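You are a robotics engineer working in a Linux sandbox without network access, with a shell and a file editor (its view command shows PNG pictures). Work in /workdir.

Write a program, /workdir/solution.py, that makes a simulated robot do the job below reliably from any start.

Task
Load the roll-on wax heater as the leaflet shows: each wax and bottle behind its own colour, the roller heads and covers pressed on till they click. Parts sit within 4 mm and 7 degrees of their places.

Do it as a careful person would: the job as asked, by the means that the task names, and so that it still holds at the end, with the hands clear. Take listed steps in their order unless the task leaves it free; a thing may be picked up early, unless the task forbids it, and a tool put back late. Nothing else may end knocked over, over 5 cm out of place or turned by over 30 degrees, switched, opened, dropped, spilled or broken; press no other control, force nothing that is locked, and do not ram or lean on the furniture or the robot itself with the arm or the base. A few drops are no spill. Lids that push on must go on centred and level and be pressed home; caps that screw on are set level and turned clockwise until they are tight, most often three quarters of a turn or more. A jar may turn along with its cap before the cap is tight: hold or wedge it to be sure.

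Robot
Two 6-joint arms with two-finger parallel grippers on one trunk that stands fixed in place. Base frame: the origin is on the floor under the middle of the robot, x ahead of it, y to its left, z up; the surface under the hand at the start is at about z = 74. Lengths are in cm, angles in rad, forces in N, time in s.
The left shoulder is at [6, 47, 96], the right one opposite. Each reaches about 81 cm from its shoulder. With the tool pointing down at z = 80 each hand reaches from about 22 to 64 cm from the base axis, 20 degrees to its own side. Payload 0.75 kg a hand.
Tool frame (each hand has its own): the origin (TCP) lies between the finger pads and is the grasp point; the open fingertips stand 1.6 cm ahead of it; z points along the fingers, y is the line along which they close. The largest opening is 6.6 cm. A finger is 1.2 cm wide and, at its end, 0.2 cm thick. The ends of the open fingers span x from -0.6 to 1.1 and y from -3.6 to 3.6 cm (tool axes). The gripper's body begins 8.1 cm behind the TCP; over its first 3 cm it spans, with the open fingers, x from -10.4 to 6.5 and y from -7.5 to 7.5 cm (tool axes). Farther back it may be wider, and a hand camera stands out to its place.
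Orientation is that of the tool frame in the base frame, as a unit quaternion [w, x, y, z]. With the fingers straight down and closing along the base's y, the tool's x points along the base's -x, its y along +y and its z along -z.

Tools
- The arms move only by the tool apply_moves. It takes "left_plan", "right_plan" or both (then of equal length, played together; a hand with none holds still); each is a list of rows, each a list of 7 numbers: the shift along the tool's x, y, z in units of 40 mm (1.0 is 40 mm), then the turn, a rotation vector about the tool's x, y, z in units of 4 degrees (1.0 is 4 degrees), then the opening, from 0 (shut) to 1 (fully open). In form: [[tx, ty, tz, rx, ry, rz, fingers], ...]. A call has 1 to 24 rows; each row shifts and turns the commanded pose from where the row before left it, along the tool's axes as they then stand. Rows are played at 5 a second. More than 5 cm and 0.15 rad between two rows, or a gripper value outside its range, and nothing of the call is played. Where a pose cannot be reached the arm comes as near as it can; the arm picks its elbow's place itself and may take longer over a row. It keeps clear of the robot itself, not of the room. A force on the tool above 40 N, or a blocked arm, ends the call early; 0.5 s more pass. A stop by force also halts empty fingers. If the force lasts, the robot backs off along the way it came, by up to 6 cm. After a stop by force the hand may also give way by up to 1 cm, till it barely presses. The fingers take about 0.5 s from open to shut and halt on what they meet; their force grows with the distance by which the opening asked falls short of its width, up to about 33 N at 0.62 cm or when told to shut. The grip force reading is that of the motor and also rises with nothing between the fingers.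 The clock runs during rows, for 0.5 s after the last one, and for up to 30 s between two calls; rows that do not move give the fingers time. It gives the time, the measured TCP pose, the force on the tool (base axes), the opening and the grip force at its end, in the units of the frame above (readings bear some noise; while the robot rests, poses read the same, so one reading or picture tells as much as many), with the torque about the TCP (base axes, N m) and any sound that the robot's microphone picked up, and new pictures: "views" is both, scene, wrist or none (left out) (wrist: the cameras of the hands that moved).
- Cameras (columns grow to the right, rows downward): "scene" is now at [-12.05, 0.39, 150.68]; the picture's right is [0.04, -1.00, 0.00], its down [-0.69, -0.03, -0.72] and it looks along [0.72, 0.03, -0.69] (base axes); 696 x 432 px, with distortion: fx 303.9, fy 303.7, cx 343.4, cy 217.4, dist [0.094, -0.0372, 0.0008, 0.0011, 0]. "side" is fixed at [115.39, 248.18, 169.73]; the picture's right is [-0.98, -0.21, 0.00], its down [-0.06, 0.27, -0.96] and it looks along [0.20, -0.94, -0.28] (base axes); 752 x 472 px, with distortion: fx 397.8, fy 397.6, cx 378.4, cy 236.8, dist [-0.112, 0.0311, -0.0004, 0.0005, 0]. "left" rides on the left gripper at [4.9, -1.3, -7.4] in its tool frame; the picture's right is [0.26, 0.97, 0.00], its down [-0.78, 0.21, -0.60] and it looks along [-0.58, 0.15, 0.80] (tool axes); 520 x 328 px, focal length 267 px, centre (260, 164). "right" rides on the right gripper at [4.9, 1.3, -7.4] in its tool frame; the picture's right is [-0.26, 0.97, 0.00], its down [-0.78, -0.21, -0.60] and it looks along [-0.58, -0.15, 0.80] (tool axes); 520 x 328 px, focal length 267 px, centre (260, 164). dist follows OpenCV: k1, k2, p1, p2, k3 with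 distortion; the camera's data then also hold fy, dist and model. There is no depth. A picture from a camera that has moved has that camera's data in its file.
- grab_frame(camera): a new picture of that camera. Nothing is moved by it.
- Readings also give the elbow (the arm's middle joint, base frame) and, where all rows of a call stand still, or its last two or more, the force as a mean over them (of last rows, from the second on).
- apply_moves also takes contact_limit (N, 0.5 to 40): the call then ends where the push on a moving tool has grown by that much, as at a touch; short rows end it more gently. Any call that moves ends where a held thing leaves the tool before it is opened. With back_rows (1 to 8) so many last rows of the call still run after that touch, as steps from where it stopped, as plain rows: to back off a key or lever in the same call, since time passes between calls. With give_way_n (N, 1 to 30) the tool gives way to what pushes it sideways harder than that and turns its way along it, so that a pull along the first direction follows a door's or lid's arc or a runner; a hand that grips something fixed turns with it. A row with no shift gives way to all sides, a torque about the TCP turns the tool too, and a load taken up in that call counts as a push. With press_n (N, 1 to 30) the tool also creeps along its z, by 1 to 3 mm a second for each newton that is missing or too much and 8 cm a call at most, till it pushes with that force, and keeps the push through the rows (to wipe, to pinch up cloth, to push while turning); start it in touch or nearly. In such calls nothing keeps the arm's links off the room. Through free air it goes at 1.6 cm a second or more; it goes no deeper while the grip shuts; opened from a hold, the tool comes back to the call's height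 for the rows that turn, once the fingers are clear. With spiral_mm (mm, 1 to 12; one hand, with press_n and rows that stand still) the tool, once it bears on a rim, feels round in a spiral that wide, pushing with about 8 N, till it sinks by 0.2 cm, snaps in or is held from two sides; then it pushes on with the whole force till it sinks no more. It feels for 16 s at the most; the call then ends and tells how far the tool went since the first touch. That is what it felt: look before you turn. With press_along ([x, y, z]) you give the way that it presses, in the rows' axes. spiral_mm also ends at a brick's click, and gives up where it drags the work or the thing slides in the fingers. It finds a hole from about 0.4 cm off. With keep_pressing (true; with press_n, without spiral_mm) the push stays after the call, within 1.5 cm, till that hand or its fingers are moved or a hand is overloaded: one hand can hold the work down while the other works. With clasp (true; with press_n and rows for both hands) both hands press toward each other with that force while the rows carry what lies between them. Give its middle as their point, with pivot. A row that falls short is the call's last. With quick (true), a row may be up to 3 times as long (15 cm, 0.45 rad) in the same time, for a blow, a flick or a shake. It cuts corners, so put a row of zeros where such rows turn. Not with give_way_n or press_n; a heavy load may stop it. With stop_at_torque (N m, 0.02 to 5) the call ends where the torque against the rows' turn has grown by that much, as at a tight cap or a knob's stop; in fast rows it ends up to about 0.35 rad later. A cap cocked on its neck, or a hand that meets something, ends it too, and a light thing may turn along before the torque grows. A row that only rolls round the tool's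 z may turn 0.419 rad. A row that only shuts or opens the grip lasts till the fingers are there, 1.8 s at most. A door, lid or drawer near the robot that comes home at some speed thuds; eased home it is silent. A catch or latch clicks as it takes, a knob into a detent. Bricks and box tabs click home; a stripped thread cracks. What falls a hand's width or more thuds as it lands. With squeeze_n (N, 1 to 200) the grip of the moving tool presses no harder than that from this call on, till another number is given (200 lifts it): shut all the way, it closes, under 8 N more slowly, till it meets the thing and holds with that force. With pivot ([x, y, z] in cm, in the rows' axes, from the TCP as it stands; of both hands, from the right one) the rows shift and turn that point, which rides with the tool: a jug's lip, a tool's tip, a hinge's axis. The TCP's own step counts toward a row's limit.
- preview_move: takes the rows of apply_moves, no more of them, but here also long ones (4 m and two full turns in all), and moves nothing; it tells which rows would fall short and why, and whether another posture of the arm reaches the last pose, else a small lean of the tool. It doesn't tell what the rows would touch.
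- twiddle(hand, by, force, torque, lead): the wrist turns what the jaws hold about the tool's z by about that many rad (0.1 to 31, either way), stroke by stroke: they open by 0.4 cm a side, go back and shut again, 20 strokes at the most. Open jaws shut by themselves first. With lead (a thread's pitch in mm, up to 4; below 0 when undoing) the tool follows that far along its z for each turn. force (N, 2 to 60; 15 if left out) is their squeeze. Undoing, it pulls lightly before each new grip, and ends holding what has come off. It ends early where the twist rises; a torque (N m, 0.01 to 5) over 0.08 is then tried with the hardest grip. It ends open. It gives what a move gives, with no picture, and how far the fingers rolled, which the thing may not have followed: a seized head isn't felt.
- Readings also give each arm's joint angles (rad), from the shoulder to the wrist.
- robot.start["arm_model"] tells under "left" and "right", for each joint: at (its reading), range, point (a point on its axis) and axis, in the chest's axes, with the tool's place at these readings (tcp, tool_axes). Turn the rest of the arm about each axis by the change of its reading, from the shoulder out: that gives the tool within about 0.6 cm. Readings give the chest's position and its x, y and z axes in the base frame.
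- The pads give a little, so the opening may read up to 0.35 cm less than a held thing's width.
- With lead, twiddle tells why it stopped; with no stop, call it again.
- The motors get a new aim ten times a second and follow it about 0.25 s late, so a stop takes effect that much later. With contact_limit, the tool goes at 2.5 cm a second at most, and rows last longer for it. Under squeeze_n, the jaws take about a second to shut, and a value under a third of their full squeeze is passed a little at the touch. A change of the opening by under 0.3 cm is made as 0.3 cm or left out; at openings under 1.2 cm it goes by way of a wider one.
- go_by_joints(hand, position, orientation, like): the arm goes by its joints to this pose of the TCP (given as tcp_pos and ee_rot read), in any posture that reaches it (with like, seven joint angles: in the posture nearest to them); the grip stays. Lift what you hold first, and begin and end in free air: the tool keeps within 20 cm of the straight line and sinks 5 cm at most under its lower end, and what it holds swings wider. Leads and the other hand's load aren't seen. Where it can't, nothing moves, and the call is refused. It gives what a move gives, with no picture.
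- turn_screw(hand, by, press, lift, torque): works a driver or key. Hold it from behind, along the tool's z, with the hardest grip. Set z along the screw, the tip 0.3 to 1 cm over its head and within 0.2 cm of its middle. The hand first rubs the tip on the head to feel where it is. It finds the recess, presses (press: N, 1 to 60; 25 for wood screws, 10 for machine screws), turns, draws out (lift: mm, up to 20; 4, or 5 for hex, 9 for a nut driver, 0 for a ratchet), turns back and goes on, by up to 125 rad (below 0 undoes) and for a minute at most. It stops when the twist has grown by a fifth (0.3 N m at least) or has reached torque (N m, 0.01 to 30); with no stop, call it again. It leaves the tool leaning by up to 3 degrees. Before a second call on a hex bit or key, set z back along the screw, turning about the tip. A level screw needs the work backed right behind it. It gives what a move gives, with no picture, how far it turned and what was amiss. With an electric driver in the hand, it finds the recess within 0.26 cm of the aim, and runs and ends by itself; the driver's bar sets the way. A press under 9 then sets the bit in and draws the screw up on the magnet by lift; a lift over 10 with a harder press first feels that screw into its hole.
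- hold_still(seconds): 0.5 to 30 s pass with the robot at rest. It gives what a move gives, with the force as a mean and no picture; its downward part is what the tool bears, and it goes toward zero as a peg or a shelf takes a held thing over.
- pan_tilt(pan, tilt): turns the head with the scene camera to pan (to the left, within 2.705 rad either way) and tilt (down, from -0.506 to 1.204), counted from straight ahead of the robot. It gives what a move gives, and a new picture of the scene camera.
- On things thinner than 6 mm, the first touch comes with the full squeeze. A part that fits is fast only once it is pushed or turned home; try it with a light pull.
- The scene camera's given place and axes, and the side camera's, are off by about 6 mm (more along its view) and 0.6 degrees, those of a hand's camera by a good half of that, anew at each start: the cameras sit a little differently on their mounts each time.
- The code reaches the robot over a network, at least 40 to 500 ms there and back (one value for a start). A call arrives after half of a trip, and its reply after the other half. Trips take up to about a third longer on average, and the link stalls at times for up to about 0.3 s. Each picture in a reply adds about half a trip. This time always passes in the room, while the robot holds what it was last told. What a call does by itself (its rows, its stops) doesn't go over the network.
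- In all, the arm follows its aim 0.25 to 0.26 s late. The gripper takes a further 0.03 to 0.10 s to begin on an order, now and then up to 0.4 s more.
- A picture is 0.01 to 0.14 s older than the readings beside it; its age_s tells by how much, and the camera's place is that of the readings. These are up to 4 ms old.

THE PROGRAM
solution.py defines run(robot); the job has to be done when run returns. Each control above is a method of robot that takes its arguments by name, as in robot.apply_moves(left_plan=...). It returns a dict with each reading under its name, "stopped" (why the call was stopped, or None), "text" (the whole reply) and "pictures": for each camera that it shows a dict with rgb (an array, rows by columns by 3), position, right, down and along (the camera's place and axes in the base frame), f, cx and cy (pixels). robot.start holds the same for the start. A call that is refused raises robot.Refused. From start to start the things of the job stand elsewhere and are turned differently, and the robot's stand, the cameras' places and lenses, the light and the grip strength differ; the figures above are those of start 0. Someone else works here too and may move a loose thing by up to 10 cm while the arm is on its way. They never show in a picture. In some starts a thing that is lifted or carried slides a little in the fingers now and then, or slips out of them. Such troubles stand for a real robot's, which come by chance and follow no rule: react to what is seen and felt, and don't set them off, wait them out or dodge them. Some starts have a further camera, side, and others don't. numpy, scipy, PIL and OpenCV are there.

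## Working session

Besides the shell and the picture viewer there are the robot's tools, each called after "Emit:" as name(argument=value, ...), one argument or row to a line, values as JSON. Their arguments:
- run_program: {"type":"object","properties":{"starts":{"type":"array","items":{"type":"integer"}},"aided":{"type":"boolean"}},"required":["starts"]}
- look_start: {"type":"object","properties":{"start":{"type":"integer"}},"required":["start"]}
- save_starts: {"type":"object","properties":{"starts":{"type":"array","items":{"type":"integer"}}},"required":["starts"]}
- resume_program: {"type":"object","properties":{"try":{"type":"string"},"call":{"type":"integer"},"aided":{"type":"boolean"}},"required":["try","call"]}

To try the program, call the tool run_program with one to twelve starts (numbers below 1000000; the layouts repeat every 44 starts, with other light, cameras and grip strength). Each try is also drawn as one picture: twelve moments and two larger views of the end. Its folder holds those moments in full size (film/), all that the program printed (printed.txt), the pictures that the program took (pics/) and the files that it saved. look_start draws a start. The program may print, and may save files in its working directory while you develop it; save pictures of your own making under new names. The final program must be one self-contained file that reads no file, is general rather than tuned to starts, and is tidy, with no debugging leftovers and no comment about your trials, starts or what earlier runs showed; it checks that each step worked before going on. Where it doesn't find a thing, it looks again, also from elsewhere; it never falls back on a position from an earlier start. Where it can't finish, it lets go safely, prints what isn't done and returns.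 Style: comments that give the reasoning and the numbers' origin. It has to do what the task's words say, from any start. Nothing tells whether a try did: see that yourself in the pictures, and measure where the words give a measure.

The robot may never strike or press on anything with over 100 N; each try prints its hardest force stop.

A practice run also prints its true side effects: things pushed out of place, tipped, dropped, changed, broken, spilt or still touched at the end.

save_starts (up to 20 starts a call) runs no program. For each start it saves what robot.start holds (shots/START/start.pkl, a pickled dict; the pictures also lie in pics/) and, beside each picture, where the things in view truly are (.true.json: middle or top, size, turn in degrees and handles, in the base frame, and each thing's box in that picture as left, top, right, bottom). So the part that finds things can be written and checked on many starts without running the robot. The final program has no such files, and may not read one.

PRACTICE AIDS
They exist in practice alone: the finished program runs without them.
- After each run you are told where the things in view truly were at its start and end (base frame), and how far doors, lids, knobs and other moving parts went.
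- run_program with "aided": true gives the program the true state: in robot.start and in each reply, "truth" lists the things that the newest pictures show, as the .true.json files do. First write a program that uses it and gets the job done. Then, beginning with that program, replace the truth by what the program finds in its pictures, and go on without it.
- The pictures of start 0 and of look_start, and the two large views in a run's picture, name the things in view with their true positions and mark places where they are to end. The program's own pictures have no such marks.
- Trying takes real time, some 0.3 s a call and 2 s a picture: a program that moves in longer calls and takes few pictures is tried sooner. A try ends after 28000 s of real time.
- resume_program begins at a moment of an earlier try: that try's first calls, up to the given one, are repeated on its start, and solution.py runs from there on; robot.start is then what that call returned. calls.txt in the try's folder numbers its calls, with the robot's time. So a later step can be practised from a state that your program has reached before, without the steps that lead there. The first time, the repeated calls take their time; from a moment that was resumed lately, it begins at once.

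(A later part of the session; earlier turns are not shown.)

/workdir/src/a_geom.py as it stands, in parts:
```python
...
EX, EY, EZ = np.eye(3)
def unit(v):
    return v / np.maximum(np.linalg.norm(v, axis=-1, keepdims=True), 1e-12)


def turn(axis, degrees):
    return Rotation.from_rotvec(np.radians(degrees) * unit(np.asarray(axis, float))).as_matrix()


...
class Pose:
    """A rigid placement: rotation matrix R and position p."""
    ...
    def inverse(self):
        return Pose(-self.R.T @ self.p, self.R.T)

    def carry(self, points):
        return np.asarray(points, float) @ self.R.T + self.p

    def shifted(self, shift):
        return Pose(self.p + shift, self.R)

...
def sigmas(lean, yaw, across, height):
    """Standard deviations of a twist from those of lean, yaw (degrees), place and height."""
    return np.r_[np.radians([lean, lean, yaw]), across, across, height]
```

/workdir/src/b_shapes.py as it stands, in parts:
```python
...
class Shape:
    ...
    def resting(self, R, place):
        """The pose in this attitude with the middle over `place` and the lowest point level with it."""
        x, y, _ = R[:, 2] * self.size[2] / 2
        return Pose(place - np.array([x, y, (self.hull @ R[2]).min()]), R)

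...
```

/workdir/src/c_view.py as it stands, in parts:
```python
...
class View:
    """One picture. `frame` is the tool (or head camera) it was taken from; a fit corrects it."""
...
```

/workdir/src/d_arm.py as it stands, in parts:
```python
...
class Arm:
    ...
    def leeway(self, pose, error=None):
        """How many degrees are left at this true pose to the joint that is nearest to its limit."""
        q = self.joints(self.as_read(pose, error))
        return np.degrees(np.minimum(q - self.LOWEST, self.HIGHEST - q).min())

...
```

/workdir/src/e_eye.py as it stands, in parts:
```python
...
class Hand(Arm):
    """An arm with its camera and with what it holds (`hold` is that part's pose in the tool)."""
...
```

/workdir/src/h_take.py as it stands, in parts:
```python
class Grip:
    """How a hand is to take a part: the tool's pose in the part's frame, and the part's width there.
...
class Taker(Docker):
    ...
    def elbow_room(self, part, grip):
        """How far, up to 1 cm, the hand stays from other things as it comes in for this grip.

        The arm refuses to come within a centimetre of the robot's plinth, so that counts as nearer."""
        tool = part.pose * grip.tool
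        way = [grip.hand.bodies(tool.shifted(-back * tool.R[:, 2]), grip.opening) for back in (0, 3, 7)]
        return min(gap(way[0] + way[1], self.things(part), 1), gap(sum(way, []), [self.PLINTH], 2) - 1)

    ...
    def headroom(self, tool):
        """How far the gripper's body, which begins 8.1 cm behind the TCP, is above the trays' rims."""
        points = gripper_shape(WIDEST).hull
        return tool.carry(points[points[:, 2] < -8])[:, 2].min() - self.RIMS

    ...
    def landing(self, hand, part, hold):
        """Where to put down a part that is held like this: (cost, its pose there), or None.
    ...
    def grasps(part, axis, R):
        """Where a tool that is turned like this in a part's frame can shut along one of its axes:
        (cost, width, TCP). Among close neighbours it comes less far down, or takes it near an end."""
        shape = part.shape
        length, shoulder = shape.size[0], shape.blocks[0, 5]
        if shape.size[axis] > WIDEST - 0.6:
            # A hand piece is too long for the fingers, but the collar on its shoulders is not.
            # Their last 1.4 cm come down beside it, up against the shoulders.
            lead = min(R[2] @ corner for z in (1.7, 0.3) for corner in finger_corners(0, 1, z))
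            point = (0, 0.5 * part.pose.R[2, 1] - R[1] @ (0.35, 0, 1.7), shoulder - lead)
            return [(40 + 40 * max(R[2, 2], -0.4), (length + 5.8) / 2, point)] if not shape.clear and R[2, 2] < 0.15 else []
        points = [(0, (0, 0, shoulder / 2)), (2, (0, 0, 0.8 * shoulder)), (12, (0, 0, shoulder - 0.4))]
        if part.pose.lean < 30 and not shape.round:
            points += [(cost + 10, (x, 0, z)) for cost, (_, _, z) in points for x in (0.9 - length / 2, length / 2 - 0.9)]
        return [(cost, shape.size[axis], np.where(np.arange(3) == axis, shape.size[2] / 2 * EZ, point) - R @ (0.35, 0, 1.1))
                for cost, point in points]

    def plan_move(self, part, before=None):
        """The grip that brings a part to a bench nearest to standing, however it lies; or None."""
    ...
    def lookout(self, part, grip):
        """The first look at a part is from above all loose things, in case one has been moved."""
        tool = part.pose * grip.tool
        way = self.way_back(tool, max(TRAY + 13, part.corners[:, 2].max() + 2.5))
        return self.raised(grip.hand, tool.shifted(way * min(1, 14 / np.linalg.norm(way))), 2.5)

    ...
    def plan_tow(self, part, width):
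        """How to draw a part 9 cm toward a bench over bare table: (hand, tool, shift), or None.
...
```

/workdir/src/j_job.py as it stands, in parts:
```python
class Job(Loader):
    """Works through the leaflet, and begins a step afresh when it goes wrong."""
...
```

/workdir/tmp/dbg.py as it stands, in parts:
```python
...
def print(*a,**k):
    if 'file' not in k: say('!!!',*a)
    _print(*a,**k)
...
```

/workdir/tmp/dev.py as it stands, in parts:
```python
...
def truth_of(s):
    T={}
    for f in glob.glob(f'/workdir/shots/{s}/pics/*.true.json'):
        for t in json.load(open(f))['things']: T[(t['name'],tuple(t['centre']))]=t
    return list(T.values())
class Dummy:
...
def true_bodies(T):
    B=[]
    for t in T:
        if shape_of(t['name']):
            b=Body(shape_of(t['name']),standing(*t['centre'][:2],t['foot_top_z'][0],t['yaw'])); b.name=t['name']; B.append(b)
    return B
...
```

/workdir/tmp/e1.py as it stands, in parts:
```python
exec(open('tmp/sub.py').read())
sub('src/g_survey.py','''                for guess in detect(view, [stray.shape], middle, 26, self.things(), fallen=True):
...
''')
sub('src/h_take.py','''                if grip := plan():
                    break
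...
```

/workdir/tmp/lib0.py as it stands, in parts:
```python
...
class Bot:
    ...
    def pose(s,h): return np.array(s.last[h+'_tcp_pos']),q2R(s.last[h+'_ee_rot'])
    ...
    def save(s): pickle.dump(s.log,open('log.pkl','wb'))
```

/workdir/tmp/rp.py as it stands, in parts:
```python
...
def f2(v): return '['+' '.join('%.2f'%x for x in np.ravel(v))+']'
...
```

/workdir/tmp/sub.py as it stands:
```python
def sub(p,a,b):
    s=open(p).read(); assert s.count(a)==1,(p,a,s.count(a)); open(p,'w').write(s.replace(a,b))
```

```bash
cd /workdir && cat src/c_seek.py
```

```text
def attitudes(shape, step, fallen):
    """The ways that a shape can stand, or also lie, at yaws `step` degrees apart."""
    upright = [turn(EZ, yaw) for yaw in range(0, 1 if shape.round else 180, step)]
    return upright + [turn(EZ, yaw) @ R for R in shape.rests[1:] for yaw in range(0, 360, step) if fallen]


def seeds(view, shape, centre, reach, fallen):
    """Places on the table that cover all where the picture has the shape's colours."""
    shifts = grid(EX, EY, reach, 0.7)
    # Beyond the work area lie the leaflet and the floor, whose colours are those of the parts.
    shifts = shifts[np.all((centre + shifts >= AREA[0]) & (centre + shifts <= AREA[1]), axis=1)]
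    scores = np.zeros(len(shifts))
    for R in attitudes(shape, 45, fallen) if len(shifts) else ():
        rows = np.c_[shape.resting(R, centre).carry(shape.spots[:, :3]), shape.spots[:, 3], np.ones(len(shape.spots))]
        scores = np.maximum(scores, look_up(view, view.colour_maps, rows, shifts))
    places = []
    while len(places) < 20 and scores.max(initial=0) > 0.35:
        best = shifts[np.argmax(scores)]
        places.append(centre + best)
        scores[np.linalg.norm(shifts - best, axis=1) < 3] = 0
    return places


def seek(view, shape, poses, reach, screens=(), spread=sigmas(0.7, 8, 1.0, 0.1), tries=1):
    """The best of these poses of a shape, shifted level by up to `reach`: a fitted, rated body."""
    guesses = [Body(shape, pose, spread) for pose in poses]
    distance = np.linalg.norm(guesses[0].middle - view.camera.p)
    small = view.reduced(distance)
    shifts = grid(EX, EY, reach, 1.5 * distance / small.focal[0])
    for body in guesses:
        edges, colours = scan(small, [body], [body, *screens], shifts, least=0.4)
        best = np.argmax(edges + 0.6 * colours)
        body.pose = body.prior = body.pose.shifted(shifts[best])
        body.score = edges[best] + 0.6 * colours[best]
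    guesses = sorted(guesses, key=lambda b: -b.score)[:tries]
    for body in guesses:
        still = copy.copy(view)
        still.prior, still.spread = view.frame, sigmas(0.01, 0.01, 0.01, 0.01)
        fit([still], [body], screens, (2.5, 1.6, 1.0) if small.width == view.width else (4, 2.5, 1.6, 1.0))
        rate(view, body, screens)
    return max(guesses, key=lambda b: b.score)


def examine(views, shape, place, screens):
    """The best pose near a place for a part that may have fallen over; `real` if it is there.

    It may be propped on something, so the best attitude of rest is turned in steps, also end for
    end, while that fits better. If it still fits badly, it is jostled at random."""
    loose, chance = sigmas(5, 8, 1.0, 0.5), np.random.default_rng(0)

    def judged(pose):
        body, trials = Body(shape, pose, loose), [copy.copy(view) for view in views]
        for trial in trials:
            lock(trial, [body], screens, reach=1.5, rolls=[0], tries=1)
        fit(trials, [body], screens, (3, 2, 1.3, 1))
        ratings = []
        for trial in trials:
            rate(trial, body, screens)
            ratings.append((body.edges, body.colours))
        body.edges, body.colours = np.mean(ratings, 0)
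        # The rim of a tray or the leaflet's print can bring these two shares up to 1.0 together.
        body.real = body.support + body.edges > 1.04 and body.shown > 50 and body.colours > 0.3
        return body

    def worth(body):
        return (body.support + body.edges - 0.75) * body.shown

    best = max((judged(seek(view, shape, [shape.resting(turn(EZ, yaw) @ R, place) for yaw in range(0, 360, 15)],
                            3.5, screens, loose, 3).pose) for view in views for R in shape.rests), key=worth)
    middle, before = Pose(shape.size[2] / 2 * EZ), None
    for _ in range(10):
        if best is before and best.real or best.colours < 0.35:
            break
        if best is before:
            tries = [shape.resting(turn(chance.normal(size=3), chance.uniform(0, 50)) @ best.pose.R,
                                   np.r_[best.middle[:2], place[2] + chance.uniform(0, 0.8)]) for _ in range(30)]
            poses = [seek(view, shape, tries, 2.5, screens, loose, 3).pose for view in views]
        else:
            poses = [best.pose * middle * Pose(R=turn(*step)) * middle.inverse()
                     for step in [(EX, 180), (EZ, 45), (EZ, -45), *itertools.product((EX, EY, EZ), (-22, 22))]]
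        before, best = best, max([best, *map(judged, poses)], key=worth)
    return best


def refind(view, bodies, screens, spread, reach=2.5, tries=6):
    """Fits standing bodies, whose places are some cm off together, and a view that leans by degrees.

    From above, a part is a nest of like rectangles that a fit easily mistakes for each other. So
    it starts from several guesses, and that one wins whose edges are there most and missed least."""
    start, guesses = view.frame, []
    distance = min(np.linalg.norm(b.middle - view.camera.p) for b in bodies)
    shifts = grid(EX, EY, reach, 1.5 * distance / view.reduced(distance).focal[0])
    for lean, yaw in itertools.product(((0, 0), (3, 0), (-3, 0), (0, 3), (0, -3)), (0, 3.5, -3.5)):
        view.frame = start.moved(np.r_[np.radians([*lean, yaw]), 0, 0, 0])
        edges, colours = scan(view.reduced(distance), bodies, [*bodies, *screens], shifts, least=0.4)
        best = np.argmax(edges + 0.3 * colours)
        guesses.append((edges[best] + 0.3 * colours[best], view.frame, shifts[best]))
    results = []
    for _, view.frame, shift in sorted(guesses, key=lambda g: -g[0])[:tries]:
        seen = [Body(b.shape, b.pose.shifted(shift), spread) for b in bodies]
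        fit([view], seen, screens, (5, 3.5, 2.3, 1.5, 1))
        results.append((sum(map(merit, seen)), view.frame, seen))
    _, view.frame, seen = max(results, key=lambda r: r[0])
    for _ in range(2):
        for k, body in enumerate(seen):
            if body.support < 0.75:
                poses = [Pose(body.pose.p, turn(EZ, yaw) @ body.pose.R) for yaw in (0, -5, 5)]
                again = seek(view, body.shape, poses, 1.5, [*seen[:k], *seen[k + 1:], *screens])
                again.spread = spread
                seen[k] = max(body, again, key=merit)
        fit([view], seen, screens, (2.3, 1.5, 1, 0.8))
    for k, body in enumerate(seen):
        rate(view, body, [*seen[:k], *seen[k + 1:], *screens])
        # From straight above little of a part's colour shows; where it is expected, its edges will do.
        body.real |= body.support > 0.68 and body.edges > 0.38 and body.shown > 30
    return seen


def rate(view, body, screens):
    """Leaves on a fitted body a score, and `real`: whether both its edges and colours are there."""
    small = view.reduced(np.linalg.norm(body.middle - view.camera.p))
    body.edges, body.colours = (s[0] for s in scan(small, [body], [body, *screens], np.zeros((1, 3))))
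    # A corner of a thing matches by chance more easily than the whole of it.
    body.score = (body.edges + 0.5 * body.colours) * body.shown / (body.shown + 12)
    body.real = body.score > 0.45 and body.edges > 0.25 and body.colours > 0.3
    return body.real


def detect(view, shapes, centre, reach, known=(), fallen=False):
    """All things of these shapes that stand, or also lie, within reach of a place; best first.

    What mostly shares its pixels, or its ground, with a better or known thing is a part of that."""
    kept, taken = [], np.zeros_like(view.free, np.uint8)
    for body in known:
        taken |= view.patch(body.corners)

    def best_at(shape, place):
        poses = [shape.resting(R, np.r_[place[:2], centre[2]]) for R in attitudes(shape, 15, fallen)]
        return seek(view, shape, poses, 2.8, [*known, *kept], tries=3 if fallen else 1)

    found = [best_at(shape, place) for shape in shapes for place in seeds(view, shape, centre, reach, fallen)]
    for body in sorted(found, key=lambda b: -b.score):
        if body.score < 0.35 or any(clash(body, other) for other in [*kept, *known]):
            continue
        if (view.patch(body.corners) & taken).any():
            # The things found since may hide a part of this one.
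            body = best_at(body.shape, body.middle)
        own = view.patch(body.corners) * view.free
        if body.real and (own & taken).sum() < 0.7 * own.sum() \
                and not any(clash(body, other) for other in [*kept, *known]):
            kept.append(body)
            taken |= own
    return kept


def clash(a, b):
    """Whether two resting bodies are nearer than real things can be, give or take a centimetre."""
    outlines = [cv2.convexHull(np.float32(x.corners[:, :2])) for x in (a, b)]
    return cv2.intersectConvexConvex(*outlines)[0] > min(map(cv2.contourArea, outlines)) / 4 \
        or np.linalg.norm((a.middle - b.middle)[:2]) < (a.shape.size[1] + b.shape.size[1]) / 2 + 0.6
```

```bash
cd /workdir && grep -n -B2 -A2 "^AREA" src/*.py; cat tmp/dev.py; python3 - <<'E'
from PIL import Image, ImageDraw
import json
d='runs/054_start7449/pics/'
ns=['314_right','315_right','316_right','317_right','319_left','322_right','323_right','324_right','325_right','326_right','327_right','328_right','329_right','331_right','493_right','496_right']
W=Image.new('RGB',(390*4,246*4))
for i,n in enumerate(ns):
    im=Image.open(d+n+'.png').convert('RGB')
    if 'scene' not in n: im=im.rotate(180)
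    im=im.resize((390,246)); ImageDraw.Draw(im).text((5,5),n,fill='yellow'); W.paste(im,(390*(i%4),246*(i//4)))
    j=json.load(open(d+n+'.json')); print(n,j['position'],j['along'])
W.save('tmp/a.png')
E
ls runs/054_start7449/pics | grep png | tail -22 | tr '\n' ' '
```

```text
src/b_parts.py-4-# All sizes were measured by fitting these models to close pictures from the hand cameras.
src/b_parts.py-5-TABLE, TRAY = 74.0, 74.4
src/b_parts.py:6:AREA = np.array([[19, -58, 70], [76, 60, 80]])
src/b_parts.py-7-WAXES = ("honey", "rose", "aloe")
src/b_parts.py-8-PLATE, RIM, FLOOR = 1.35, 3.35, 0.55
import pickle,json,sys,time,glob
for f in ('a_geom','b_shapes','b_parts','c_view','c_seek','d_arm','e_eye','f_table','g_survey','h_dock','h_take','i_load','j_job','spy'): exec(open(f'/workdir/{"tmp" if f=="spy" else "src"}/{f}.py').read())
def tool(r,h):
    q=r[h+'_ee_rot']; return Pose(r[h+'_tcp_pos'],Rotation.from_quat([*q[1:],q[0]]).as_matrix())
def draw(view,bodies,sc=3,crop=None,flip=True,text='',gamma=.8,screens=()):
    im=cv2.resize((255*(view.rgb[:,:,::-1]/255.)**gamma).astype('u1'),None,fx=sc,fy=sc,interpolation=cv2.INTER_CUBIC)
    for b in bodies:
        t=Trace(view,b,[*bodies,*screens])
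        if not len(t): continue
        t.search(3); w=t.misfit(.7)[2]
        for p,a,k in zip(t.pixels,t.along,w):
            p=(p+.5)*sc-.5
            cv2.line(im,tuple(((p-a*2)*8).astype(int)),tuple(((p+a*2)*8).astype(int)),(0,255,255) if k>.5 else (0,0,255),1,cv2.LINE_AA,3)
    if flip: im=im[::-1,::-1]
    if crop: x,y,w,h=[int(c*sc) for c in crop]; im=im[y:y+h,x:x+w]
    im=np.ascontiguousarray(im); cv2.putText(im,text,(5,20),0,.6,(0,255,255),1)
    return im
def mont(ims,nc,name='/workdir/tmp/a.png'):
    H=max(i.shape[0] for i in ims);W=max(i.shape[1] for i in ims)
    ims=[cv2.copyMakeBorder(i,0,H-i.shape[0],0,W-i.shape[1],0) for i in ims]
    while len(ims)%nc: ims.append(ims[0]*0)
    cv2.imwrite(name,np.vstack([np.hstack(ims[i:i+nc]) for i in range(0,len(ims),nc)]))
def truth_of(s):
    T={}
    for f in glob.glob(f'/workdir/shots/{s}/pics/*.true.json'):
        for t in json.load(open(f))['things']: T[(t['name'],tuple(t['centre']))]=t
    return list(T.values())
class Dummy:
    def __init__(s,start): s.start=start
def sweep_views(s,run='008'):
    st=pickle.load(open(f'/workdir/shots/{s}/start.pkl','rb')); rob=Dummy(st)
    H={n:Hand(rob,n) for n in ('left','right')}
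    for n,h in H.items(): h.calibrate(st['pictures'][n])
    V=[];T={}
    for r in pickle.load(open(f'/workdir/runs/{run}_start{s}/log.pkl','rb')):
        for n in r.get('pictures',{}):
            H[n].note(r); V.append(H[n].view(r))
            for t in r.get('truth',[]): T[(t['name'],tuple(np.round(t['centre'][:2],0)))]=t
    return H,V,list(T.values())
def true_bodies(T):
    B=[]
    for t in T:
        if shape_of(t['name']):
            b=Body(shape_of(t['name']),standing(*t['centre'][:2],t['foot_top_z'][0],t['yaw'])); b.name=t['name']; B.append(b)
    return B
def restored(run,seat):
    src=open('/workdir/tmp/dbg.py').read(); a=src.index('def restore('); b=src.index('STATE=None')
    g=dict(globals(),JOB=globals().get('Job',Loader)); exec(src[a:b],g)
    t,S=eval(open(f'/workdir/runs/{run}/state_{seat}.txt').read())
    log=load_log(run)
    st=pickle.load(open('/workdir/shots/0/start.pkl','rb'))
    r=[r for r in log if r.get('time')==t][-1]
    return g['restore'](Dummy(dict(st,**{k:v for k,v in r.items() if k!='pictures'})),S),log
def load_log(run):
    f=open(f'/workdir/runs/{run}/log.pkl','rb'); L=[]
    while True:
        try: x=pickle.load(f)
        except Exception: return L
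        if isinstance(x,list): return x
        L.append(x)
314_right [31.43, -14.0, 105.38] [0.4262, -0.1541, -0.8914]
315_right [29.4, -12.64, 105.17] [0.4382, -0.1671, -0.8832]
316_right [29.34, -25.59, 105.3] [0.432, -0.1627, -0.8871]
317_right [42.64, -13.97, 105.43] [0.4475, -0.1636, -0.8792]
319_left [30.17, 0.77, 104.94] [0.41, 0.1622, -0.8976]
322_right [14.48, -12.87, 105.04] [0.4386, -0.1697, -0.8826]
323_right [44.5, -25.7, 105.7] [0.4193, -0.1674, -0.8922]
324_right [62.29, -56.44, 89.92] [0.5457, 0.698, -0.4638]
325_right [63.35, -28.82, 87.79] [0.676, -0.6002, -0.4275]
326_right [53.43, -42.94, 104.63] [0.424, -0.1495, -0.8932]
327_right [62.19, -58.72, 91.14] [0.5589, 0.6871, -0.4642]
328_right [62.95, -28.84, 89.06] [0.6632, -0.6118, -0.4312]
329_right [46.95, -32.11, 96.54] [0.1991, 0.5373, -0.8196]
331_right [48.02, -33.77, 87.74] [0.1772, 0.5796, -0.7954]
493_right [13.09, -1.68, 94.29] [0.6641, 0.6692, -0.3331]
496_right [43.12, -6.12, 91.64] [-0.5963, 0.7656, -0.2418]
449_right.png 451_right.png 452_left.png 456_right.png 458_right.png 459_left.png 466_right.png 469_right.png 470_left.png 471_left.png 478_right.png 480_right.png 486_right.png 493_right.png 496_right.png 497_right.png 498_right.png 505_left.png 507_left.png 513_left.png 520_left.png 523_left.png 
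```

View /workdir/tmp/a.png

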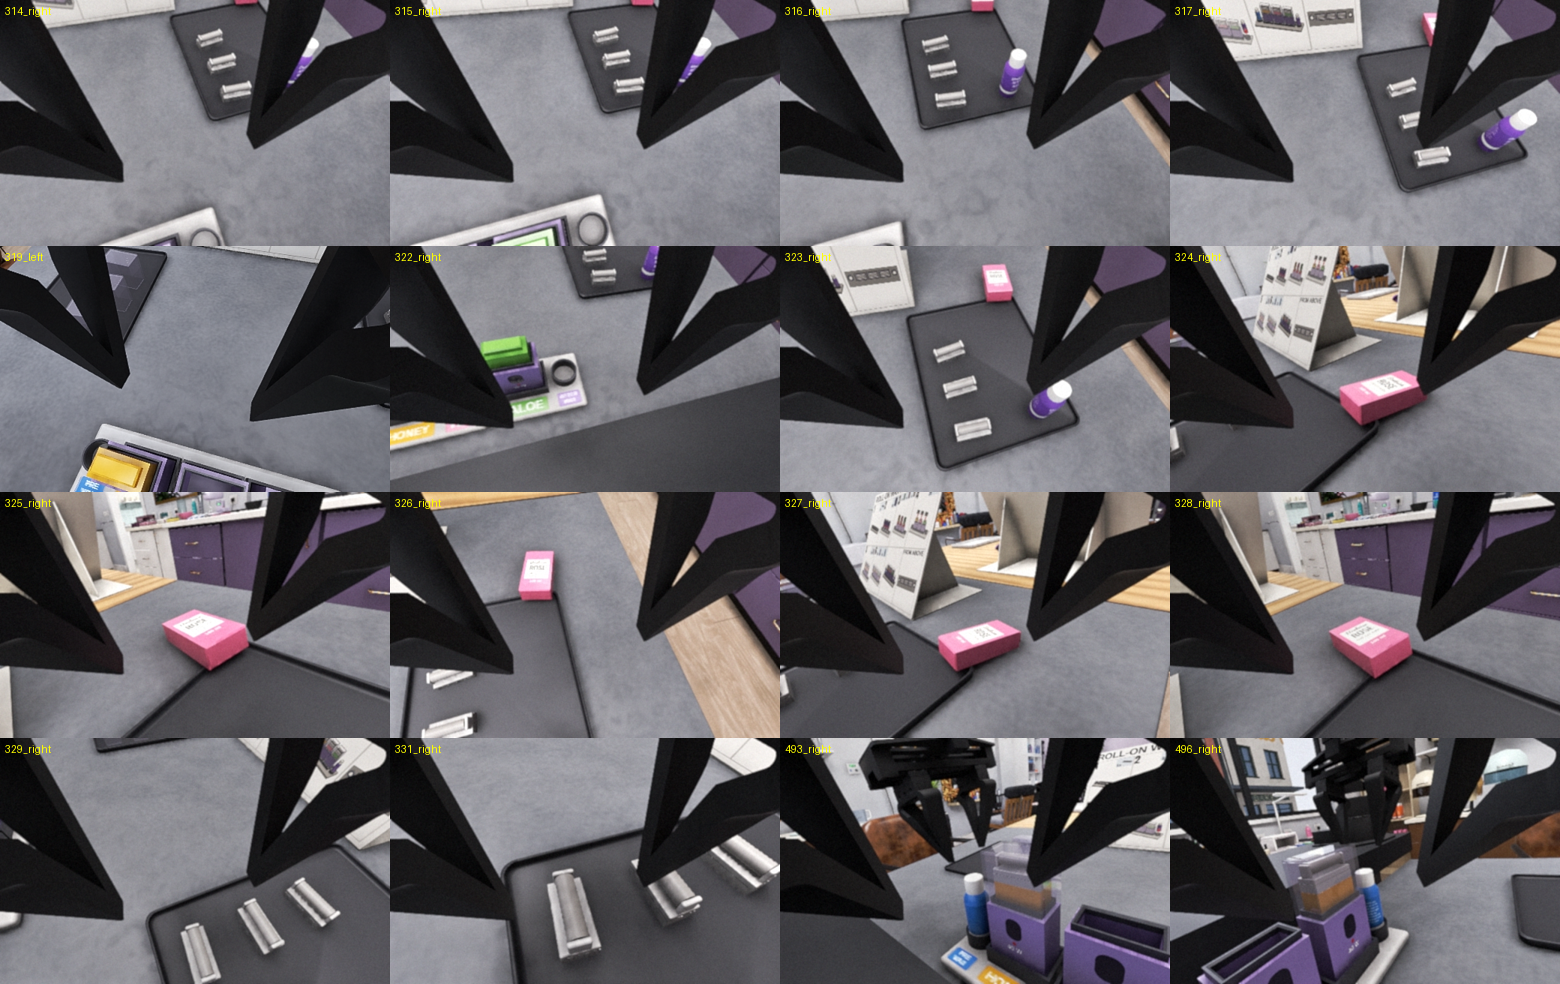

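```bash
cd /workdir && cat > tmp/v1.py <<'E'
exec(open('/workdir/tmp/rp.py').read())
def quick(h,p): h.mount=View(p,h.read,sigmas(1,1,1,1)).mount
Hand.calibrate=quick
def make(s):
    st=pickle.load(open(f'/workdir/shots/{s}/start.pkl','rb')); B=true_bodies(truth_of(s))
    D=[b for b in B if 'dock' in b.name]
    W=Job(Dummy(st)); W.dock=D[0]; W.loose=[b for b in B if b is not D[0]]
    c=[b for b in W.loose if 'cover' in b.name or 'roller' in b.name]
    W.aisle=np.mean([b.pose.p[1] for b in c]); W.dock.pose=W.HOME
    return W
if __name__=='__main__':
    W=make(9); W.loose=[b for b in W.loose if not any(k in b.name for k in ('piece','aloe','honey'))]
    part=[b for b in W.loose if 'rose' in b.name][0]
    R=turn(EZ,-13)@turn(EY,96)@turn(EZ,90)
    part.pose=part.shape.resting(R,np.array([77.5,-42.5,74.0]))
    print(f2(part.middle),part.shape.size,part.shape.blocks[0]); print(W.plan_move(part))
    hand=W.hands[1]
    for sign,tilt in itertools.product((1,-1),range(-60,61,6)):
        closing=sign*part.pose.R[:,0]
        ahead = turn(closing, tilt) @ unit(closing * closing[2] - EZ)
        R = np.c_[np.cross(closing, ahead), closing, ahead]
        for z in (1.5,3,4.9):
            tool=Pose(part.pose.carry((0,0,z))-R@(0.35,0,1.1),R)
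            grip=Grip(hand,part.pose.inverse()*tool,part.shape.size[0])
            lw=min(hand.leeway(tool.shifted(-b*ahead)) for b in (0,5))
            if lw>0:
                l=W.landing(hand,part,grip.hold)
                print(sign,tilt,z,'lee %.0f head %.1f room %.1f look %.0f'%(lw,W.headroom(tool),W.elbow_room(part,grip),hand.leeway(W.lookout(part,grip))),l and ('%.0f'%l[0],f2(l[1].p),f2(l[1].R[:,2])))
E
time python3 tmp/v1.py; cat src/e_eye.py | sed -n 1,200p
```

```text
[77.50 -42.50 75.66] [ 5.   2.4 10.6] [0.  0.  2.5 1.2 0.  9.8 0. ]
None
1 -60 1.5 lee 2 head 0.1 room 1.0 look 11 ('928', '[30.08 -30.87 83.94]', '[-0.20 0.35 -0.91]')
1 -60 3 lee 1 head -0.0 room 1.0 look 10 ('928', '[30.08 -30.87 83.94]', '[-0.20 0.35 -0.91]')
1 -48 4.9 lee 1 head 2.1 room 1.0 look 1 ('221', '[42.00 -1.45 75.20]', '[0.00 1.00 0.00]')
1 -42 1.5 lee 4 head 3.6 room 1.0 look 5 ('202', '[42.00 -1.45 75.20]', '[0.00 1.00 0.00]')
1 -42 3 lee 5 head 3.4 room 1.0 look 6 ('203', '[42.00 -1.45 75.20]', '[0.00 1.00 0.00]')
1 -36 1.5 lee 6 head 4.7 room 1.0 look 14 ('198', '[42.00 -1.45 75.20]', '[0.00 1.00 0.00]')
1 -36 3 lee 2 head 4.5 room 1.0 look 16 ('197', '[42.00 -1.45 75.20]', '[0.00 1.00 0.00]')
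1 -30 1.5 lee 2 head 5.8 room 1.0 look 25 ('193', '[42.00 -1.45 75.20]', '[0.00 1.00 0.00]')
-1 30 1.5 lee 3 head 3.5 room 1.0 look 21 ('203', '[42.00 -1.45 75.20]', '[0.00 1.00 0.00]')
-1 36 1.5 lee 7 head 2.0 room 1.0 look 13 ('782', '[30.97 -32.41 81.55]', '[-0.37 0.64 -0.67]')
-1 36 3 lee 3 head 1.8 room 1.0 look 14 ('786', '[30.97 -32.41 81.55]', '[-0.37 0.64 -0.67]')
-1 42 1.5 lee 3 head 0.5 room 1.0 look 5 ('930', '[30.77 -32.07 82.29]', '[-0.33 0.58 -0.74]')
-1 42 3 lee 5 head 0.3 room 1.0 look 5 ('933', '[30.77 -32.07 82.29]', '[-0.33 0.58 -0.74]')
-1 42 4.9 lee 0 head 0.1 room 1.0 look 7 ('939', '[30.77 -32.07 82.29]', '[-0.33 0.58 -0.74]')
-1 48 4.9 lee 0 head -1.3 room 1.0 look 1 ('937', '[30.56 -31.70 82.94]', '[-0.29 0.51 -0.81]')
-1 60 1.5 lee 3 head -3.8 room 1.0 look 8 ('928', '[30.08 -30.87 83.94]', '[-0.20 0.35 -0.91]')
-1 60 3 lee 1 head -4.0 room 1.0 look 7 ('928', '[30.08 -30.87 83.94]', '[-0.20 0.35 -0.91]')


# ------------------------------------------------------------------- hands
class Hand(Arm):
    """An arm with its camera and with what it holds (`hold` is that part's pose in the tool)."""
    FOREARM = block_shape((7, 7, 33))

    def __init__(self, robot, name):
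        super().__init__(robot, name)
        self.mount = self.held = self.hold = self.across = None

    @property
    def grips(self):
        """Whether the opening is the width `across` the part; the pads give by up to 0.35 cm."""
        return -0.5 < self.width - self.across < 0.25 and self.width < WIDEST - 0.1

    def calibrate(self, picture):
        """Finds how the camera really sits on the hand, from the outline of the open fingers."""
        view = View(picture, self.read, sigmas(0.4, 0.4, 0.35, 0.5))
        view.prior, view.mount, results = view.mount, Pose(), []
        fingers = Body(finger_outline(), Pose())
        # The camera is 9 cm from the fingers: 3 mm along its view shift each of them by 3 pixels.
        for depth in np.linspace(-1.2, 1.2, 9):
            view.frame = view.prior.shifted(depth * view.prior.R[:, 2])
            lock(view, [fingers], reach=1.2, rolls=[0])
            fit([view], [fingers], blurs=(2, 1.3, 0.8))
            results.append((fingers.support, view.frame))
        self.mount = max(results, key=lambda r: r[0])[1]

    def view(self, reply=None):
        """The hand camera's picture in a reply, or a new one."""
        picture = (reply or self.robot.grab_frame(camera=self.name))["pictures"][self.name]
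        # The readings are off by degrees, but they place the TCP to 2 or 3 mm.
        view = View(picture, self.read, sigmas(3, 3, 0.25, 0.25))
        view.mount, view.watching = self.mount, False
        view.frame, view.prior = self.pose, Pose(self.read.p, self.pose.R)
        covered = sum(view.patch(view.frame.carry([c for z in (1.7, -5) for c in finger_corners(self.width, side, z)]))
                      for side in (-1, 1))
        view.free = cv2.dilate(covered, np.ones((7, 7), np.uint8)) == 0
        return view

    def facing(self, target):
        """The azimuth from the shoulder to a point."""
        return np.degrees(np.arctan2(*(target - self.shoulder)[1::-1]))

    def aimed(self, target, azimuth, elevation, distance, below=0):
        """The pose whose camera looks at the target toward this azimuth, from this far above.

        The target then lies `below` degrees from the picture's middle, away from the fingers."""
        ray = turn(EZ, azimuth) @ turn(EY, elevation) @ EX
        # The camera's axis is tipped 36 degrees from the tool's z. It sits to one side: a nearly
        # level ray passes midway between the fingers if it is turned by 9 degrees.
        aside = 9 * self.side * (elevation < 50)
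        R = turn(EZ, azimuth - aside) @ turn(EY, elevation - below - 54) @ DOWN
        return Pose(target - distance * ray - R @ self.mount.p, R)

    def bodies(self, pose=None, width=None):
        """The gripper, the forearm and what is held, as they stand now or would at this pose."""
        pose = pose or self.pose
        q = self.joints(pose)
        fore = Rotation.from_euler("ZY", [q[0], q[1] + q[2]]).as_matrix()
        bodies = [Body(gripper_shape(round(width or self.width, 1)), pose),
                  Body(self.FOREARM, Pose(self.wrist(pose) - self.fore * fore[:, 2], fore))]
        return bodies + ([Body(self.held.shape, pose * self.hold)] if self.held else [])
real	0m2.464s
user	0m2.511s
sys	0m0.079s
```

```bash
cd /workdir && cat > tmp/v2.py <<'E'
__name__='x'
exec(open('/workdir/tmp/v1.py').read())
rng=np.random.default_rng(int(sys.argv[1])); N=int(sys.argv[2]); kind=sys.argv[3]; ok=0; n=0
while n<N:
    s=int(rng.integers(40))
    try: W=make(s)
    except Exception: continue
    if len(W.loose)<14: continue
    n+=1
    row=sorted([b for b in W.loose if kind in b.name],key=lambda b:b.pose.p[0]); k=rng.choice([1,2,2]); part=row[k]
    W.loose=[b for b in W.loose if b not in row[:k] and (kind=='piece' or 'piece' not in b.name)]
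    a=part.pose.yaw+90+rng.normal()*15; at=part.pose.p+turn(EZ,a)@(part.shape.size[2]/2+rng.uniform(1,3),rng.normal(),0)
    part.pose=part.shape.resting(turn(EZ,a)@turn(EY,90+rng.uniform(-6,6))@turn(EZ,90),np.r_[at[:2],74.2])
    t=time.time(); g=W.plan_move(part); tow=None if g else W.plan_tow(part,1.2); ok+=bool(g or tow)
    print(s,k,f2(part.middle),'%.0f'%a,g and 'grip z %.1f'%g.tool.p[2],bool(tow),'%.1fs'%(time.time()-t),flush=True)
print(ok,N)
E
(timeout 280 python3 tmp/v2.py 0 24 cartridge > tmp/o1.txt &  timeout 280 python3 tmp/v2.py 1 24 piece > tmp/o2.txt; wait); paste tmp/o1.txt tmp/o2.txt; grep -h "left the tool\|left the fingers" runs/0[2-5]*/printed.txt | sed 's/row [0-9]*/row N/' | awk -F: '{print $1}' | sort | uniq -c
```

```text
34 2 [66.07 -24.34 75.69] -4 grip z 4.2 False 0.9s	18 2 [75.59 41.81 76.27] 14 None False 0.0s
25 2 [75.01 -37.83 75.80] 18 grip z 3.9 False 0.1s	34 2 [69.97 51.42 76.51] -6 None False 0.0s
11 2 [77.92 -28.99 75.61] 2 None False 0.1s	34 2 [69.74 52.59 76.27] 10 None False 0.0s
33 1 [69.27 -32.01 75.49] 11 grip z 4.7 False 0.3s	4 2 [69.50 40.06 76.31] -3 None False 0.0s
16 1 [59.93 -30.65 75.51] 22 None False 0.2s	0 2 [68.38 33.41 76.43] 2 None False 0.1s
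30 2 [71.65 -42.94 75.54] -19 grip z 4.1 False 0.9s	3 2 [68.29 37.45 76.44] 2 None False 0.1s
33 2 [75.02 -30.22 75.42] 12 None False 0.1s	16 2 [66.19 45.59 76.18] 36 None False 0.0s
15 1 [66.12 -33.90 75.56] -5 grip z 4.1 False 0.4s	30 2 [76.41 36.39 76.48] 12 None False 0.0s
26 2 [71.54 -20.27 75.52] 24 None False 0.1s	18 2 [76.05 39.81 76.35] -16 None False 0.0s
13 2 [76.15 -34.41 75.71] 23 None False 0.1s	23 2 [71.67 36.60 76.33] 3 None False 0.0s
16 2 [67.69 -36.45 75.58] -20 grip z 4.1 False 1.3s	2 2 [72.45 37.80 76.37] 5 None False 0.0s
22 1 [63.67 -34.53 75.89] 5 grip z 4.9 False 0.2s	19 1 [61.81 28.85 76.12] -23 None False 0.1s
22 2 [68.30 -37.84 75.62] -23 grip z 4.1 False 1.2s	24 1 [63.03 30.33 76.34] -5 None False 0.1s
36 2 [70.14 -37.78 75.83] 13 grip z 4.7 False 0.4s	39 1 [64.57 41.54 76.44] -8 None False 0.1s
20 2 [69.30 -44.81 75.40] 3 grip z 4.9 False 0.5s	35 1 [64.96 43.03 76.17] 17 None False 0.1s
1 2 [72.51 -40.65 75.44] 28 grip z 4.7 False 0.9s	35 1 [65.24 41.78 76.38] 12 None False 0.1s
33 2 [74.35 -27.34 75.49] 45 None False 0.1s	2 2 [73.88 36.37 76.34] 12 None False 0.0s
11 2 [77.84 -30.99 75.61] -18 None False 0.1s	12 1 [63.51 32.59 76.26] 9 None False 0.1s
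38 2 [74.87 -24.78 75.85] 26 None False 0.1s	1 2 [69.41 32.98 76.31] 13 None False 0.1s
33 2 [76.46 -29.30 75.70] 19 None False 0.1s	22 2 [70.46 38.30 76.27] -32 None False 0.0s
9 2 [72.66 -35.78 75.66] -20 grip z 4.6 False 0.5s	20 2 [69.42 30.95 76.33] -7 None False 0.1s
17 2 [76.61 -36.98 75.62] 17 None False 0.1s	10 2 [72.41 41.36 76.33] 9 None False 0.0s
7 2 [72.57 -32.98 75.64] 7 grip z 4.6 False 0.2s	5 1 [67.74 35.88 76.25] -10 None False 0.1s
5 2 [74.81 -36.85 75.88] 9 grip z 4.6 False 0.2s	30 1 [69.10 37.09 76.14] -1 None False 0.1s
14 24	0 24
      4 aloe cartridge
      3 aloe hand piece
      8 honey cartridge
      2 honey hand piece
      1 honey roller head
      1 purple bottle
      4 rose cartridge
      4 rose cover
      1 rose hand piece
      1 rose roller head
      2 sliding the dock
      2 the left arm
      2 the right arm
```

```bash
cd /workdir && cp -r src src_bak_053 && python3 - <<'E'
exec(open('tmp/sub.py').read())
sub('src/h_take.py','''        if part.pose.lean < 30 and not shape.round:
            points += [(cost + 10, (x, 0, z)) for cost, (_, _, z) in points for x in (0.9 - length / 2, length / 2 - 0.9)]
''','''        if part.pose.lean < 30 and not shape.round:
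            points += [(cost + 10, (x, 0, z)) for cost, (_, _, z) in points for x in (0.9 - length / 2, length / 2 - 0.9)]
        elif part.pose.lean > 60 and shoulder > 4:
            # Of one that has toppled away from the robot, only the foot may be within reach.
            points += [(25, (0, 0, 0.28 * shoulder)), (40, (0, 0, 1.0))]
''')
E
(timeout 280 python3 tmp/v2.py 0 24 cartridge > tmp/o1.txt &  timeout 280 python3 tmp/v2.py 2 24 cartridge > tmp/o2.txt; wait); paste tmp/o1.txt tmp/o2.txt; python3 tmp/v1.py | head -2; sed -n 1,200p src/b_parts.py
```

```text
34 2 [66.07 -24.34 75.69] -4 grip z 4.2 False 1.3s	33 1 [70.35 -34.66 75.49] 11 grip z 0.8 False 0.5s
25 2 [75.01 -37.83 75.80] 18 grip z 2.4 False 0.7s	32 2 [71.31 -24.15 75.55] -4 grip z 0.8 False 0.8s
11 2 [77.92 -28.99 75.61] 2 None False 0.1s	12 2 [68.93 -46.78 75.49] -10 grip z 4.9 False 1.2s
33 1 [69.27 -32.01 75.49] 11 grip z 4.7 False 0.5s	8 2 [72.45 -37.65 75.74] 9 grip z 4.7 False 0.4s
16 1 [59.93 -30.65 75.51] 22 None False 0.4s	13 2 [77.94 -38.05 75.60] 4 grip z 0.7 False 0.2s
30 2 [71.65 -42.94 75.54] -19 grip z 4.1 False 1.4s	36 2 [70.12 -39.22 75.83] 20 grip z 4.1 False 1.2s
33 2 [75.02 -30.22 75.42] 12 grip z 2.4 False 0.3s	38 1 [70.52 -27.36 75.54] 7 grip z 1.0 False 0.5s
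15 1 [66.12 -33.90 75.56] -5 grip z 4.1 False 1.2s	18 2 [77.80 -34.47 75.47] 0 grip z 0.7 False 0.3s
26 2 [71.54 -20.27 75.52] 24 grip z 2.4 False 0.2s	19 2 [72.43 -41.21 75.58] 28 grip z 4.6 False 1.5s
13 2 [76.15 -34.41 75.71] 23 grip z 2.3 False 0.4s	25 2 [73.92 -42.01 75.91] -6 grip z 4.1 False 0.8s
16 2 [67.69 -36.45 75.58] -20 grip z 4.1 False 1.7s	20 2 [69.81 -47.36 75.53] -28 grip z 4.9 False 1.8s
22 1 [63.67 -34.53 75.89] 5 grip z 4.9 False 0.5s	27 2 [71.35 -29.55 75.73] 37 grip z 4.1 False 1.1s
22 2 [68.30 -37.84 75.62] -23 grip z 4.1 False 1.7s	39 1 [65.57 -35.56 75.93] 2 grip z 1.0 False 0.6s
36 2 [70.14 -37.78 75.83] 13 grip z 4.7 False 0.6s	34 2 [65.80 -28.54 75.51] -18 grip z 4.2 False 1.3s
20 2 [69.30 -44.81 75.40] 3 grip z 4.9 False 0.8s	25 2 [74.96 -37.44 75.51] 21 grip z 2.5 False 0.7s
1 2 [72.51 -40.65 75.44] 28 grip z 4.7 False 1.4s	7 2 [71.87 -34.38 75.45] -18 grip z 4.5 False 1.1s
33 2 [74.35 -27.34 75.49] 45 grip z 0.5 False 0.3s	3 1 [66.14 -37.99 75.93] 1 grip z 0.3 False 0.6s
11 2 [77.84 -30.99 75.61] -18 None False 0.1s	1 1 [65.93 -43.40 75.85] 3 grip z 4.8 False 0.7s
38 2 [74.87 -24.78 75.85] 26 grip z 0.5 False 0.2s	14 2 [70.76 -21.42 75.55] 22 grip z 2.5 False 0.2s
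33 2 [76.46 -29.30 75.70] 19 grip z 0.6 False 0.2s	31 2 [76.51 -34.51 75.47] 2 grip z 0.2 False 0.4s
9 2 [72.66 -35.78 75.66] -20 grip z 4.6 False 1.0s	30 1 [63.48 -41.52 75.83] -28 grip z 0.3 False 2.0s
17 2 [76.61 -36.98 75.62] 17 grip z 2.3 False 0.5s	11 1 [68.84 -24.38 75.88] 42 None False 0.4s
7 2 [72.57 -32.98 75.64] 7 grip z 4.6 False 0.4s	33 1 [68.27 -29.29 75.74] 34 grip z 0.2 False 0.7s
5 2 [74.81 -36.85 75.88] 9 grip z 4.6 False 0.3s	9 2 [73.19 -32.52 75.85] -1 grip z 4.0 False 0.7s
21 24	23 24
[77.50 -42.50 75.66] [ 5.   2.4 10.6] [0.  0.  2.5 1.2 0.  9.8 0. ]
<__main__.Grip object at 0x7f25b6f54ec0>


# ------------------------------------------------------------------- parts
# All sizes were measured by fitting these models to close pictures from the hand cameras.
TABLE, TRAY = 74.0, 74.4
AREA = np.array([[19, -58, 70], [76, 60, 80]])
WAXES = ("honey", "rose", "aloe")
PLATE, RIM, FLOOR = 1.35, 3.35, 0.55
SOCKETS = {"honey": (-8.0, 0.76), "rose": (0.0, 0.76), "aloe": (8.0, 0.76)}
RINGS = {"blue": (-14.6, 0.76), "purple": (14.6, 0.76)}


def dock_shape(load=()):
    """The dock, as one with the shapes that stand on it at the given places."""
    s = Shape((34.5, 9.8, RIM))
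    for shape, foot in load:
        if not shape.clear:
            s.include(shape, foot)
    s.block((34.2, 9.5), 0, PLATE - 0.1)
    s.rectangle((34.4, 9.7), PLATE - 0.1, contrast=1, weight=0.3, margin=0.8)
    outer, inner, chamfer = (7.57, 4.92), (6.56, 3.97), (6.96, 4.25)
    for colour, at in SOCKETS.items():
        s.walls(outer, inner, PLATE, RIM - 0.25, at)
        s.walls(outer, chamfer, PLATE, RIM, at)
        s.rectangle(outer, PLATE, at, contrast=-1)
        s.rectangle(outer, RIM, at, weight=0.7)
        s.uprights(outer, PLATE, RIM, at, weight=0.7)
        s.rectangle(inner, PLATE, at, contrast=1)
        s.rectangle(chamfer, RIM, at, weight=0.3)
        s.rectangle((6.57, 2.18), PLATE, (at[0], -3.2), margin=0.4)
        s.paint(colour, at[0] + np.linspace(-2.8, 2.8, 5), (-4.0, -2.4), [PLATE])
    for colour, at in RINGS.items():
        s.cylinder(2.03, PLATE, RIM, at)
        s.circle(2.03, PLATE, at, contrast=-1)
        s.circle(2.03, RIM, at, weight=0.7)
        s.rectangle((3.56, 2.18), PLATE, (at[0], -3.2), margin=0.4)
        s.paint(colour, at[0] + np.array([-1.4, -1.2, 1.2, 1.4]), (-3.8, -2.6), [PLATE])
    return s.finish()


def piece_shape():
    s = Shape((6.4, 3.8, 8.5), falls=((EX, 90), (EY, 90), (EX, 180)))
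    s.box((6.4, 3.8), 0, 7.8)
    s.walls((5.8, 3.16), (5.1, 2.5), 7.7, 8.2)
    s.walls((5.8, 3.16), (5.5, 2.86), 7.7, 8.5)
    for size, z, weight in (((5.8, 3.16), 7.8, 0.7), ((5.8, 3.16), 8.5, 0.7), ((5.1, 2.5), 7.8, 0.7), ((5.1, 2.5), 8.2, 0.4)):
        s.rectangle(size, z, weight=weight)
    s.uprights((5.8, 3.16), 7.8, 8.5, weight=0.7)
    # The window is an oval.
    oval = [(0, 4.0), (0.63, 4.27), (0.89, 4.9), (0.89, 5.9), (0.63, 6.53), (0, 6.8)]
    for y, k, (a, b) in itertools.product((-1.9, 1.9), (-1, 1), itertools.pairwise(oval)):
        s.line((k * a[0], y, a[1]), (k * b[0], y, b[1]), side=(k * (b[1] - a[1]), 0, a[0] - b[0]), contrast=1, margin=0)
    s.paint("mauve", (-2.4, 2.4), (-1.9, 1.9), (2.6, 4.8, 7))
    s.paint("purple", (-3.2, 3.2), (-1, 1), (2.6, 4.8, 7))
    s.paint("purple", (-1.2, 0, 1.2), (-0.5, 0.5), [7.8])
    return s.finish()


def cartridge_shape(colour):
    s = Shape((5.0, 2.4, 10.6))
    s.box((5.0, 2.4), 0, 9.8)
    s.box((4.2, 1.56), 9.8, 10.42, weight=0.5)
    s.rectangle((4.09, 1.24), 10.6, weight=0.5)
    s.block((4.09, 1.24), 10.42, 10.6)
    for y in (-1.2, 1.2):
        for k, z in ((-1, 2.6), (1, 7.45)):
            s.line((k * 2.03, y, 2.6), (k * 2.03, y, 7.45), side=(-k, 0, 0), contrast=1)
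            s.line((-2.03, y, z), (2.03, y, z), side=(0, 0, -k), contrast=1)
    s.paint(colour, (-1.8, 0, 1.8), (-1.2, 1.2), (0.7, 8, 9.3))
    s.paint(colour, (-2.5, 2.5), (-0.6, 0.6), (1, 5, 9))
    s.paint(colour, (-1.5, 0, 1.5), [0], [10.6])
    return s.finish()


def head_shape():
    s = Shape((5.0, 2.4, 2.8), falls=((EX, 111), (EX, 90), (EY, 90), (EX, 175)))
    s.box((5.0, 2.4), 0, 1.38)
    s.rectangle((4.25, 1.62), 0, contrast=-1)
    s.rod((-2.2, 0, 2.14), (2.2, 0, 2.14), 0.66)
    s.block((4.6, 0.9), 1.38, 2.6)
    for x in (-2.5, 2.5):
        s.block((0.25, 1.38), 1.38, 2.68, (x * 0.95, 0))
        s.line((x, -0.69, 2.68), (x, 0.69, 2.68))
        for y in (-0.69, 0.69):
            s.line((x, y, 1.38), (x, y, 2.68))
    s.paint("pale", (-1.8, 0, 1.8), (-1.2, 1.2), [0.7])
    s.paint("pale", (-1.8, 0, 1.8), [0], [2.7])
    s.paint("dull", (-3.4, 3.4), (-0.8, 0.8), [0.6])
    s.paint("dull", (-1.2, 1.2), (-2.2, 2.2), [0])
    return s.finish()


def cover_shape():
    s = Shape((6.4, 3.8, 5.85), clear=True)
    s.box((6.4, 3.8), 0, 5.85)
    s.paint("lilac", (-2.4, 0, 2.4), (-1.2, 1.2), [5.85])
    s.paint("lilac", (-2.4, 2.4), (-1.9, 1.9), (1, 4))
    s.paint("lilac", (-3.2, 3.2), [0], (1, 4))
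    return s.finish()


def bottle_shape(colour):
    s = Shape((3.2, 3.2, 9.45), falls=((EX, 90),))
    s.cylinder(1.62, 0, 6.6)
    s.block((2, 2), 6.6, 7.5)
    s.cylinder(1.15, 7.5, 9.4)
    for z in (7.5, 9.4):
        s.circle(1.15, z)
    for z, side in ((1.35, 1), (1.95, -1)):
        s.circle(1.62, z, side=(0, 0, side), contrast=1)
    s.circle(1.52, 0.05, weight=0.5)
    s.paint(colour, (-1.62, 1.62), [0], (2.5, 4, 6))
    s.paint(colour, [0], (-1.62, 1.62), (2.5, 4, 6))
    s.paint("pale", (-0.5, 0.5), (-0.5, 0.5), [9.4])
    return s.finish()


def finger_corners(width, side, z):
    """The section of a finger at the tool's z: it is a wedge that widens toward the hand."""
    back = 1.7 - z
    return [(x, side * (width / 2 + y), z)
            for x in (-0.3 - 0.3 * back, 0.95 + 0.25 * back) for y in (0, 0.2 + 0.42 * back)]


def fingertip(R, width=0):
    """The lowest corner of the fingertips, from the TCP of a tool that is turned like this."""
    return min((R @ corner for side in (-1, 1) for corner in finger_corners(width, side, 1.7)), key=lambda c: c[2])


def block_shape(size):
    s = Shape(size)
    s.block(size[:2], 0, size[2])
    return s.finish()


def plinth_shape():
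    """The front of the robot's own plinth, and the pedestals of the arms, whose axes are at x = 0."""
    s = Shape((22, 130, 29))
    s.block((8, 130), 0, 9.3, (7, 0))
    for y in (-47, 47):
        s.cylinder(7, 9.3, 29, (0, y))
    return s.finish()


@lru_cache
def gripper_shape(width):
    """The hand as blocks: fingers in steps, their rail, the brackets across it, the motor."""
    s = Shape((21, 15, -20), hand=True)
    for side in (-1, 1):
        for high, low in itertools.pairwise((1.7, 0.6, -0.6, -1.8, -3.2, -5, -8.1)):
            corners = np.array(finger_corners(width, side, max((low + high) / 2 - 0.2, -5.5)))[:, :2]
            s.block(np.ptp(corners, axis=0), low, high, corners.mean(0))
    s.block((6.4, 15), -11.1, -8.1)
    s.block((16.9, 5.4), -12.5, -8.1, (-1.95, 0))
    s.block((7.5, 7.5), -20, -11.1)
    return s.finish()


def finger_outline():
    """The edges of the open fingers as their own camera sees them against a lighter ground."""
    s = Shape((0, 0, 0), spacing=0.25)
    for k in (-1, 1):
        near, far = (0.84, k * 3.3, 1.62), (-0.17, k * 3.3, 1.58)
        s.line(near, far, side=(0, k, 0), contrast=-1, margin=0.1)
        s.line(far, (-1.89, k * 3.74, -3.5), side=(0, k, 0), contrast=-1, margin=0.1)
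        s.line(near, (1.99, k * 5.66, -3.95), side=(-1, 0, 0), contrast=-1, margin=0.1)
    return s.finish()
```

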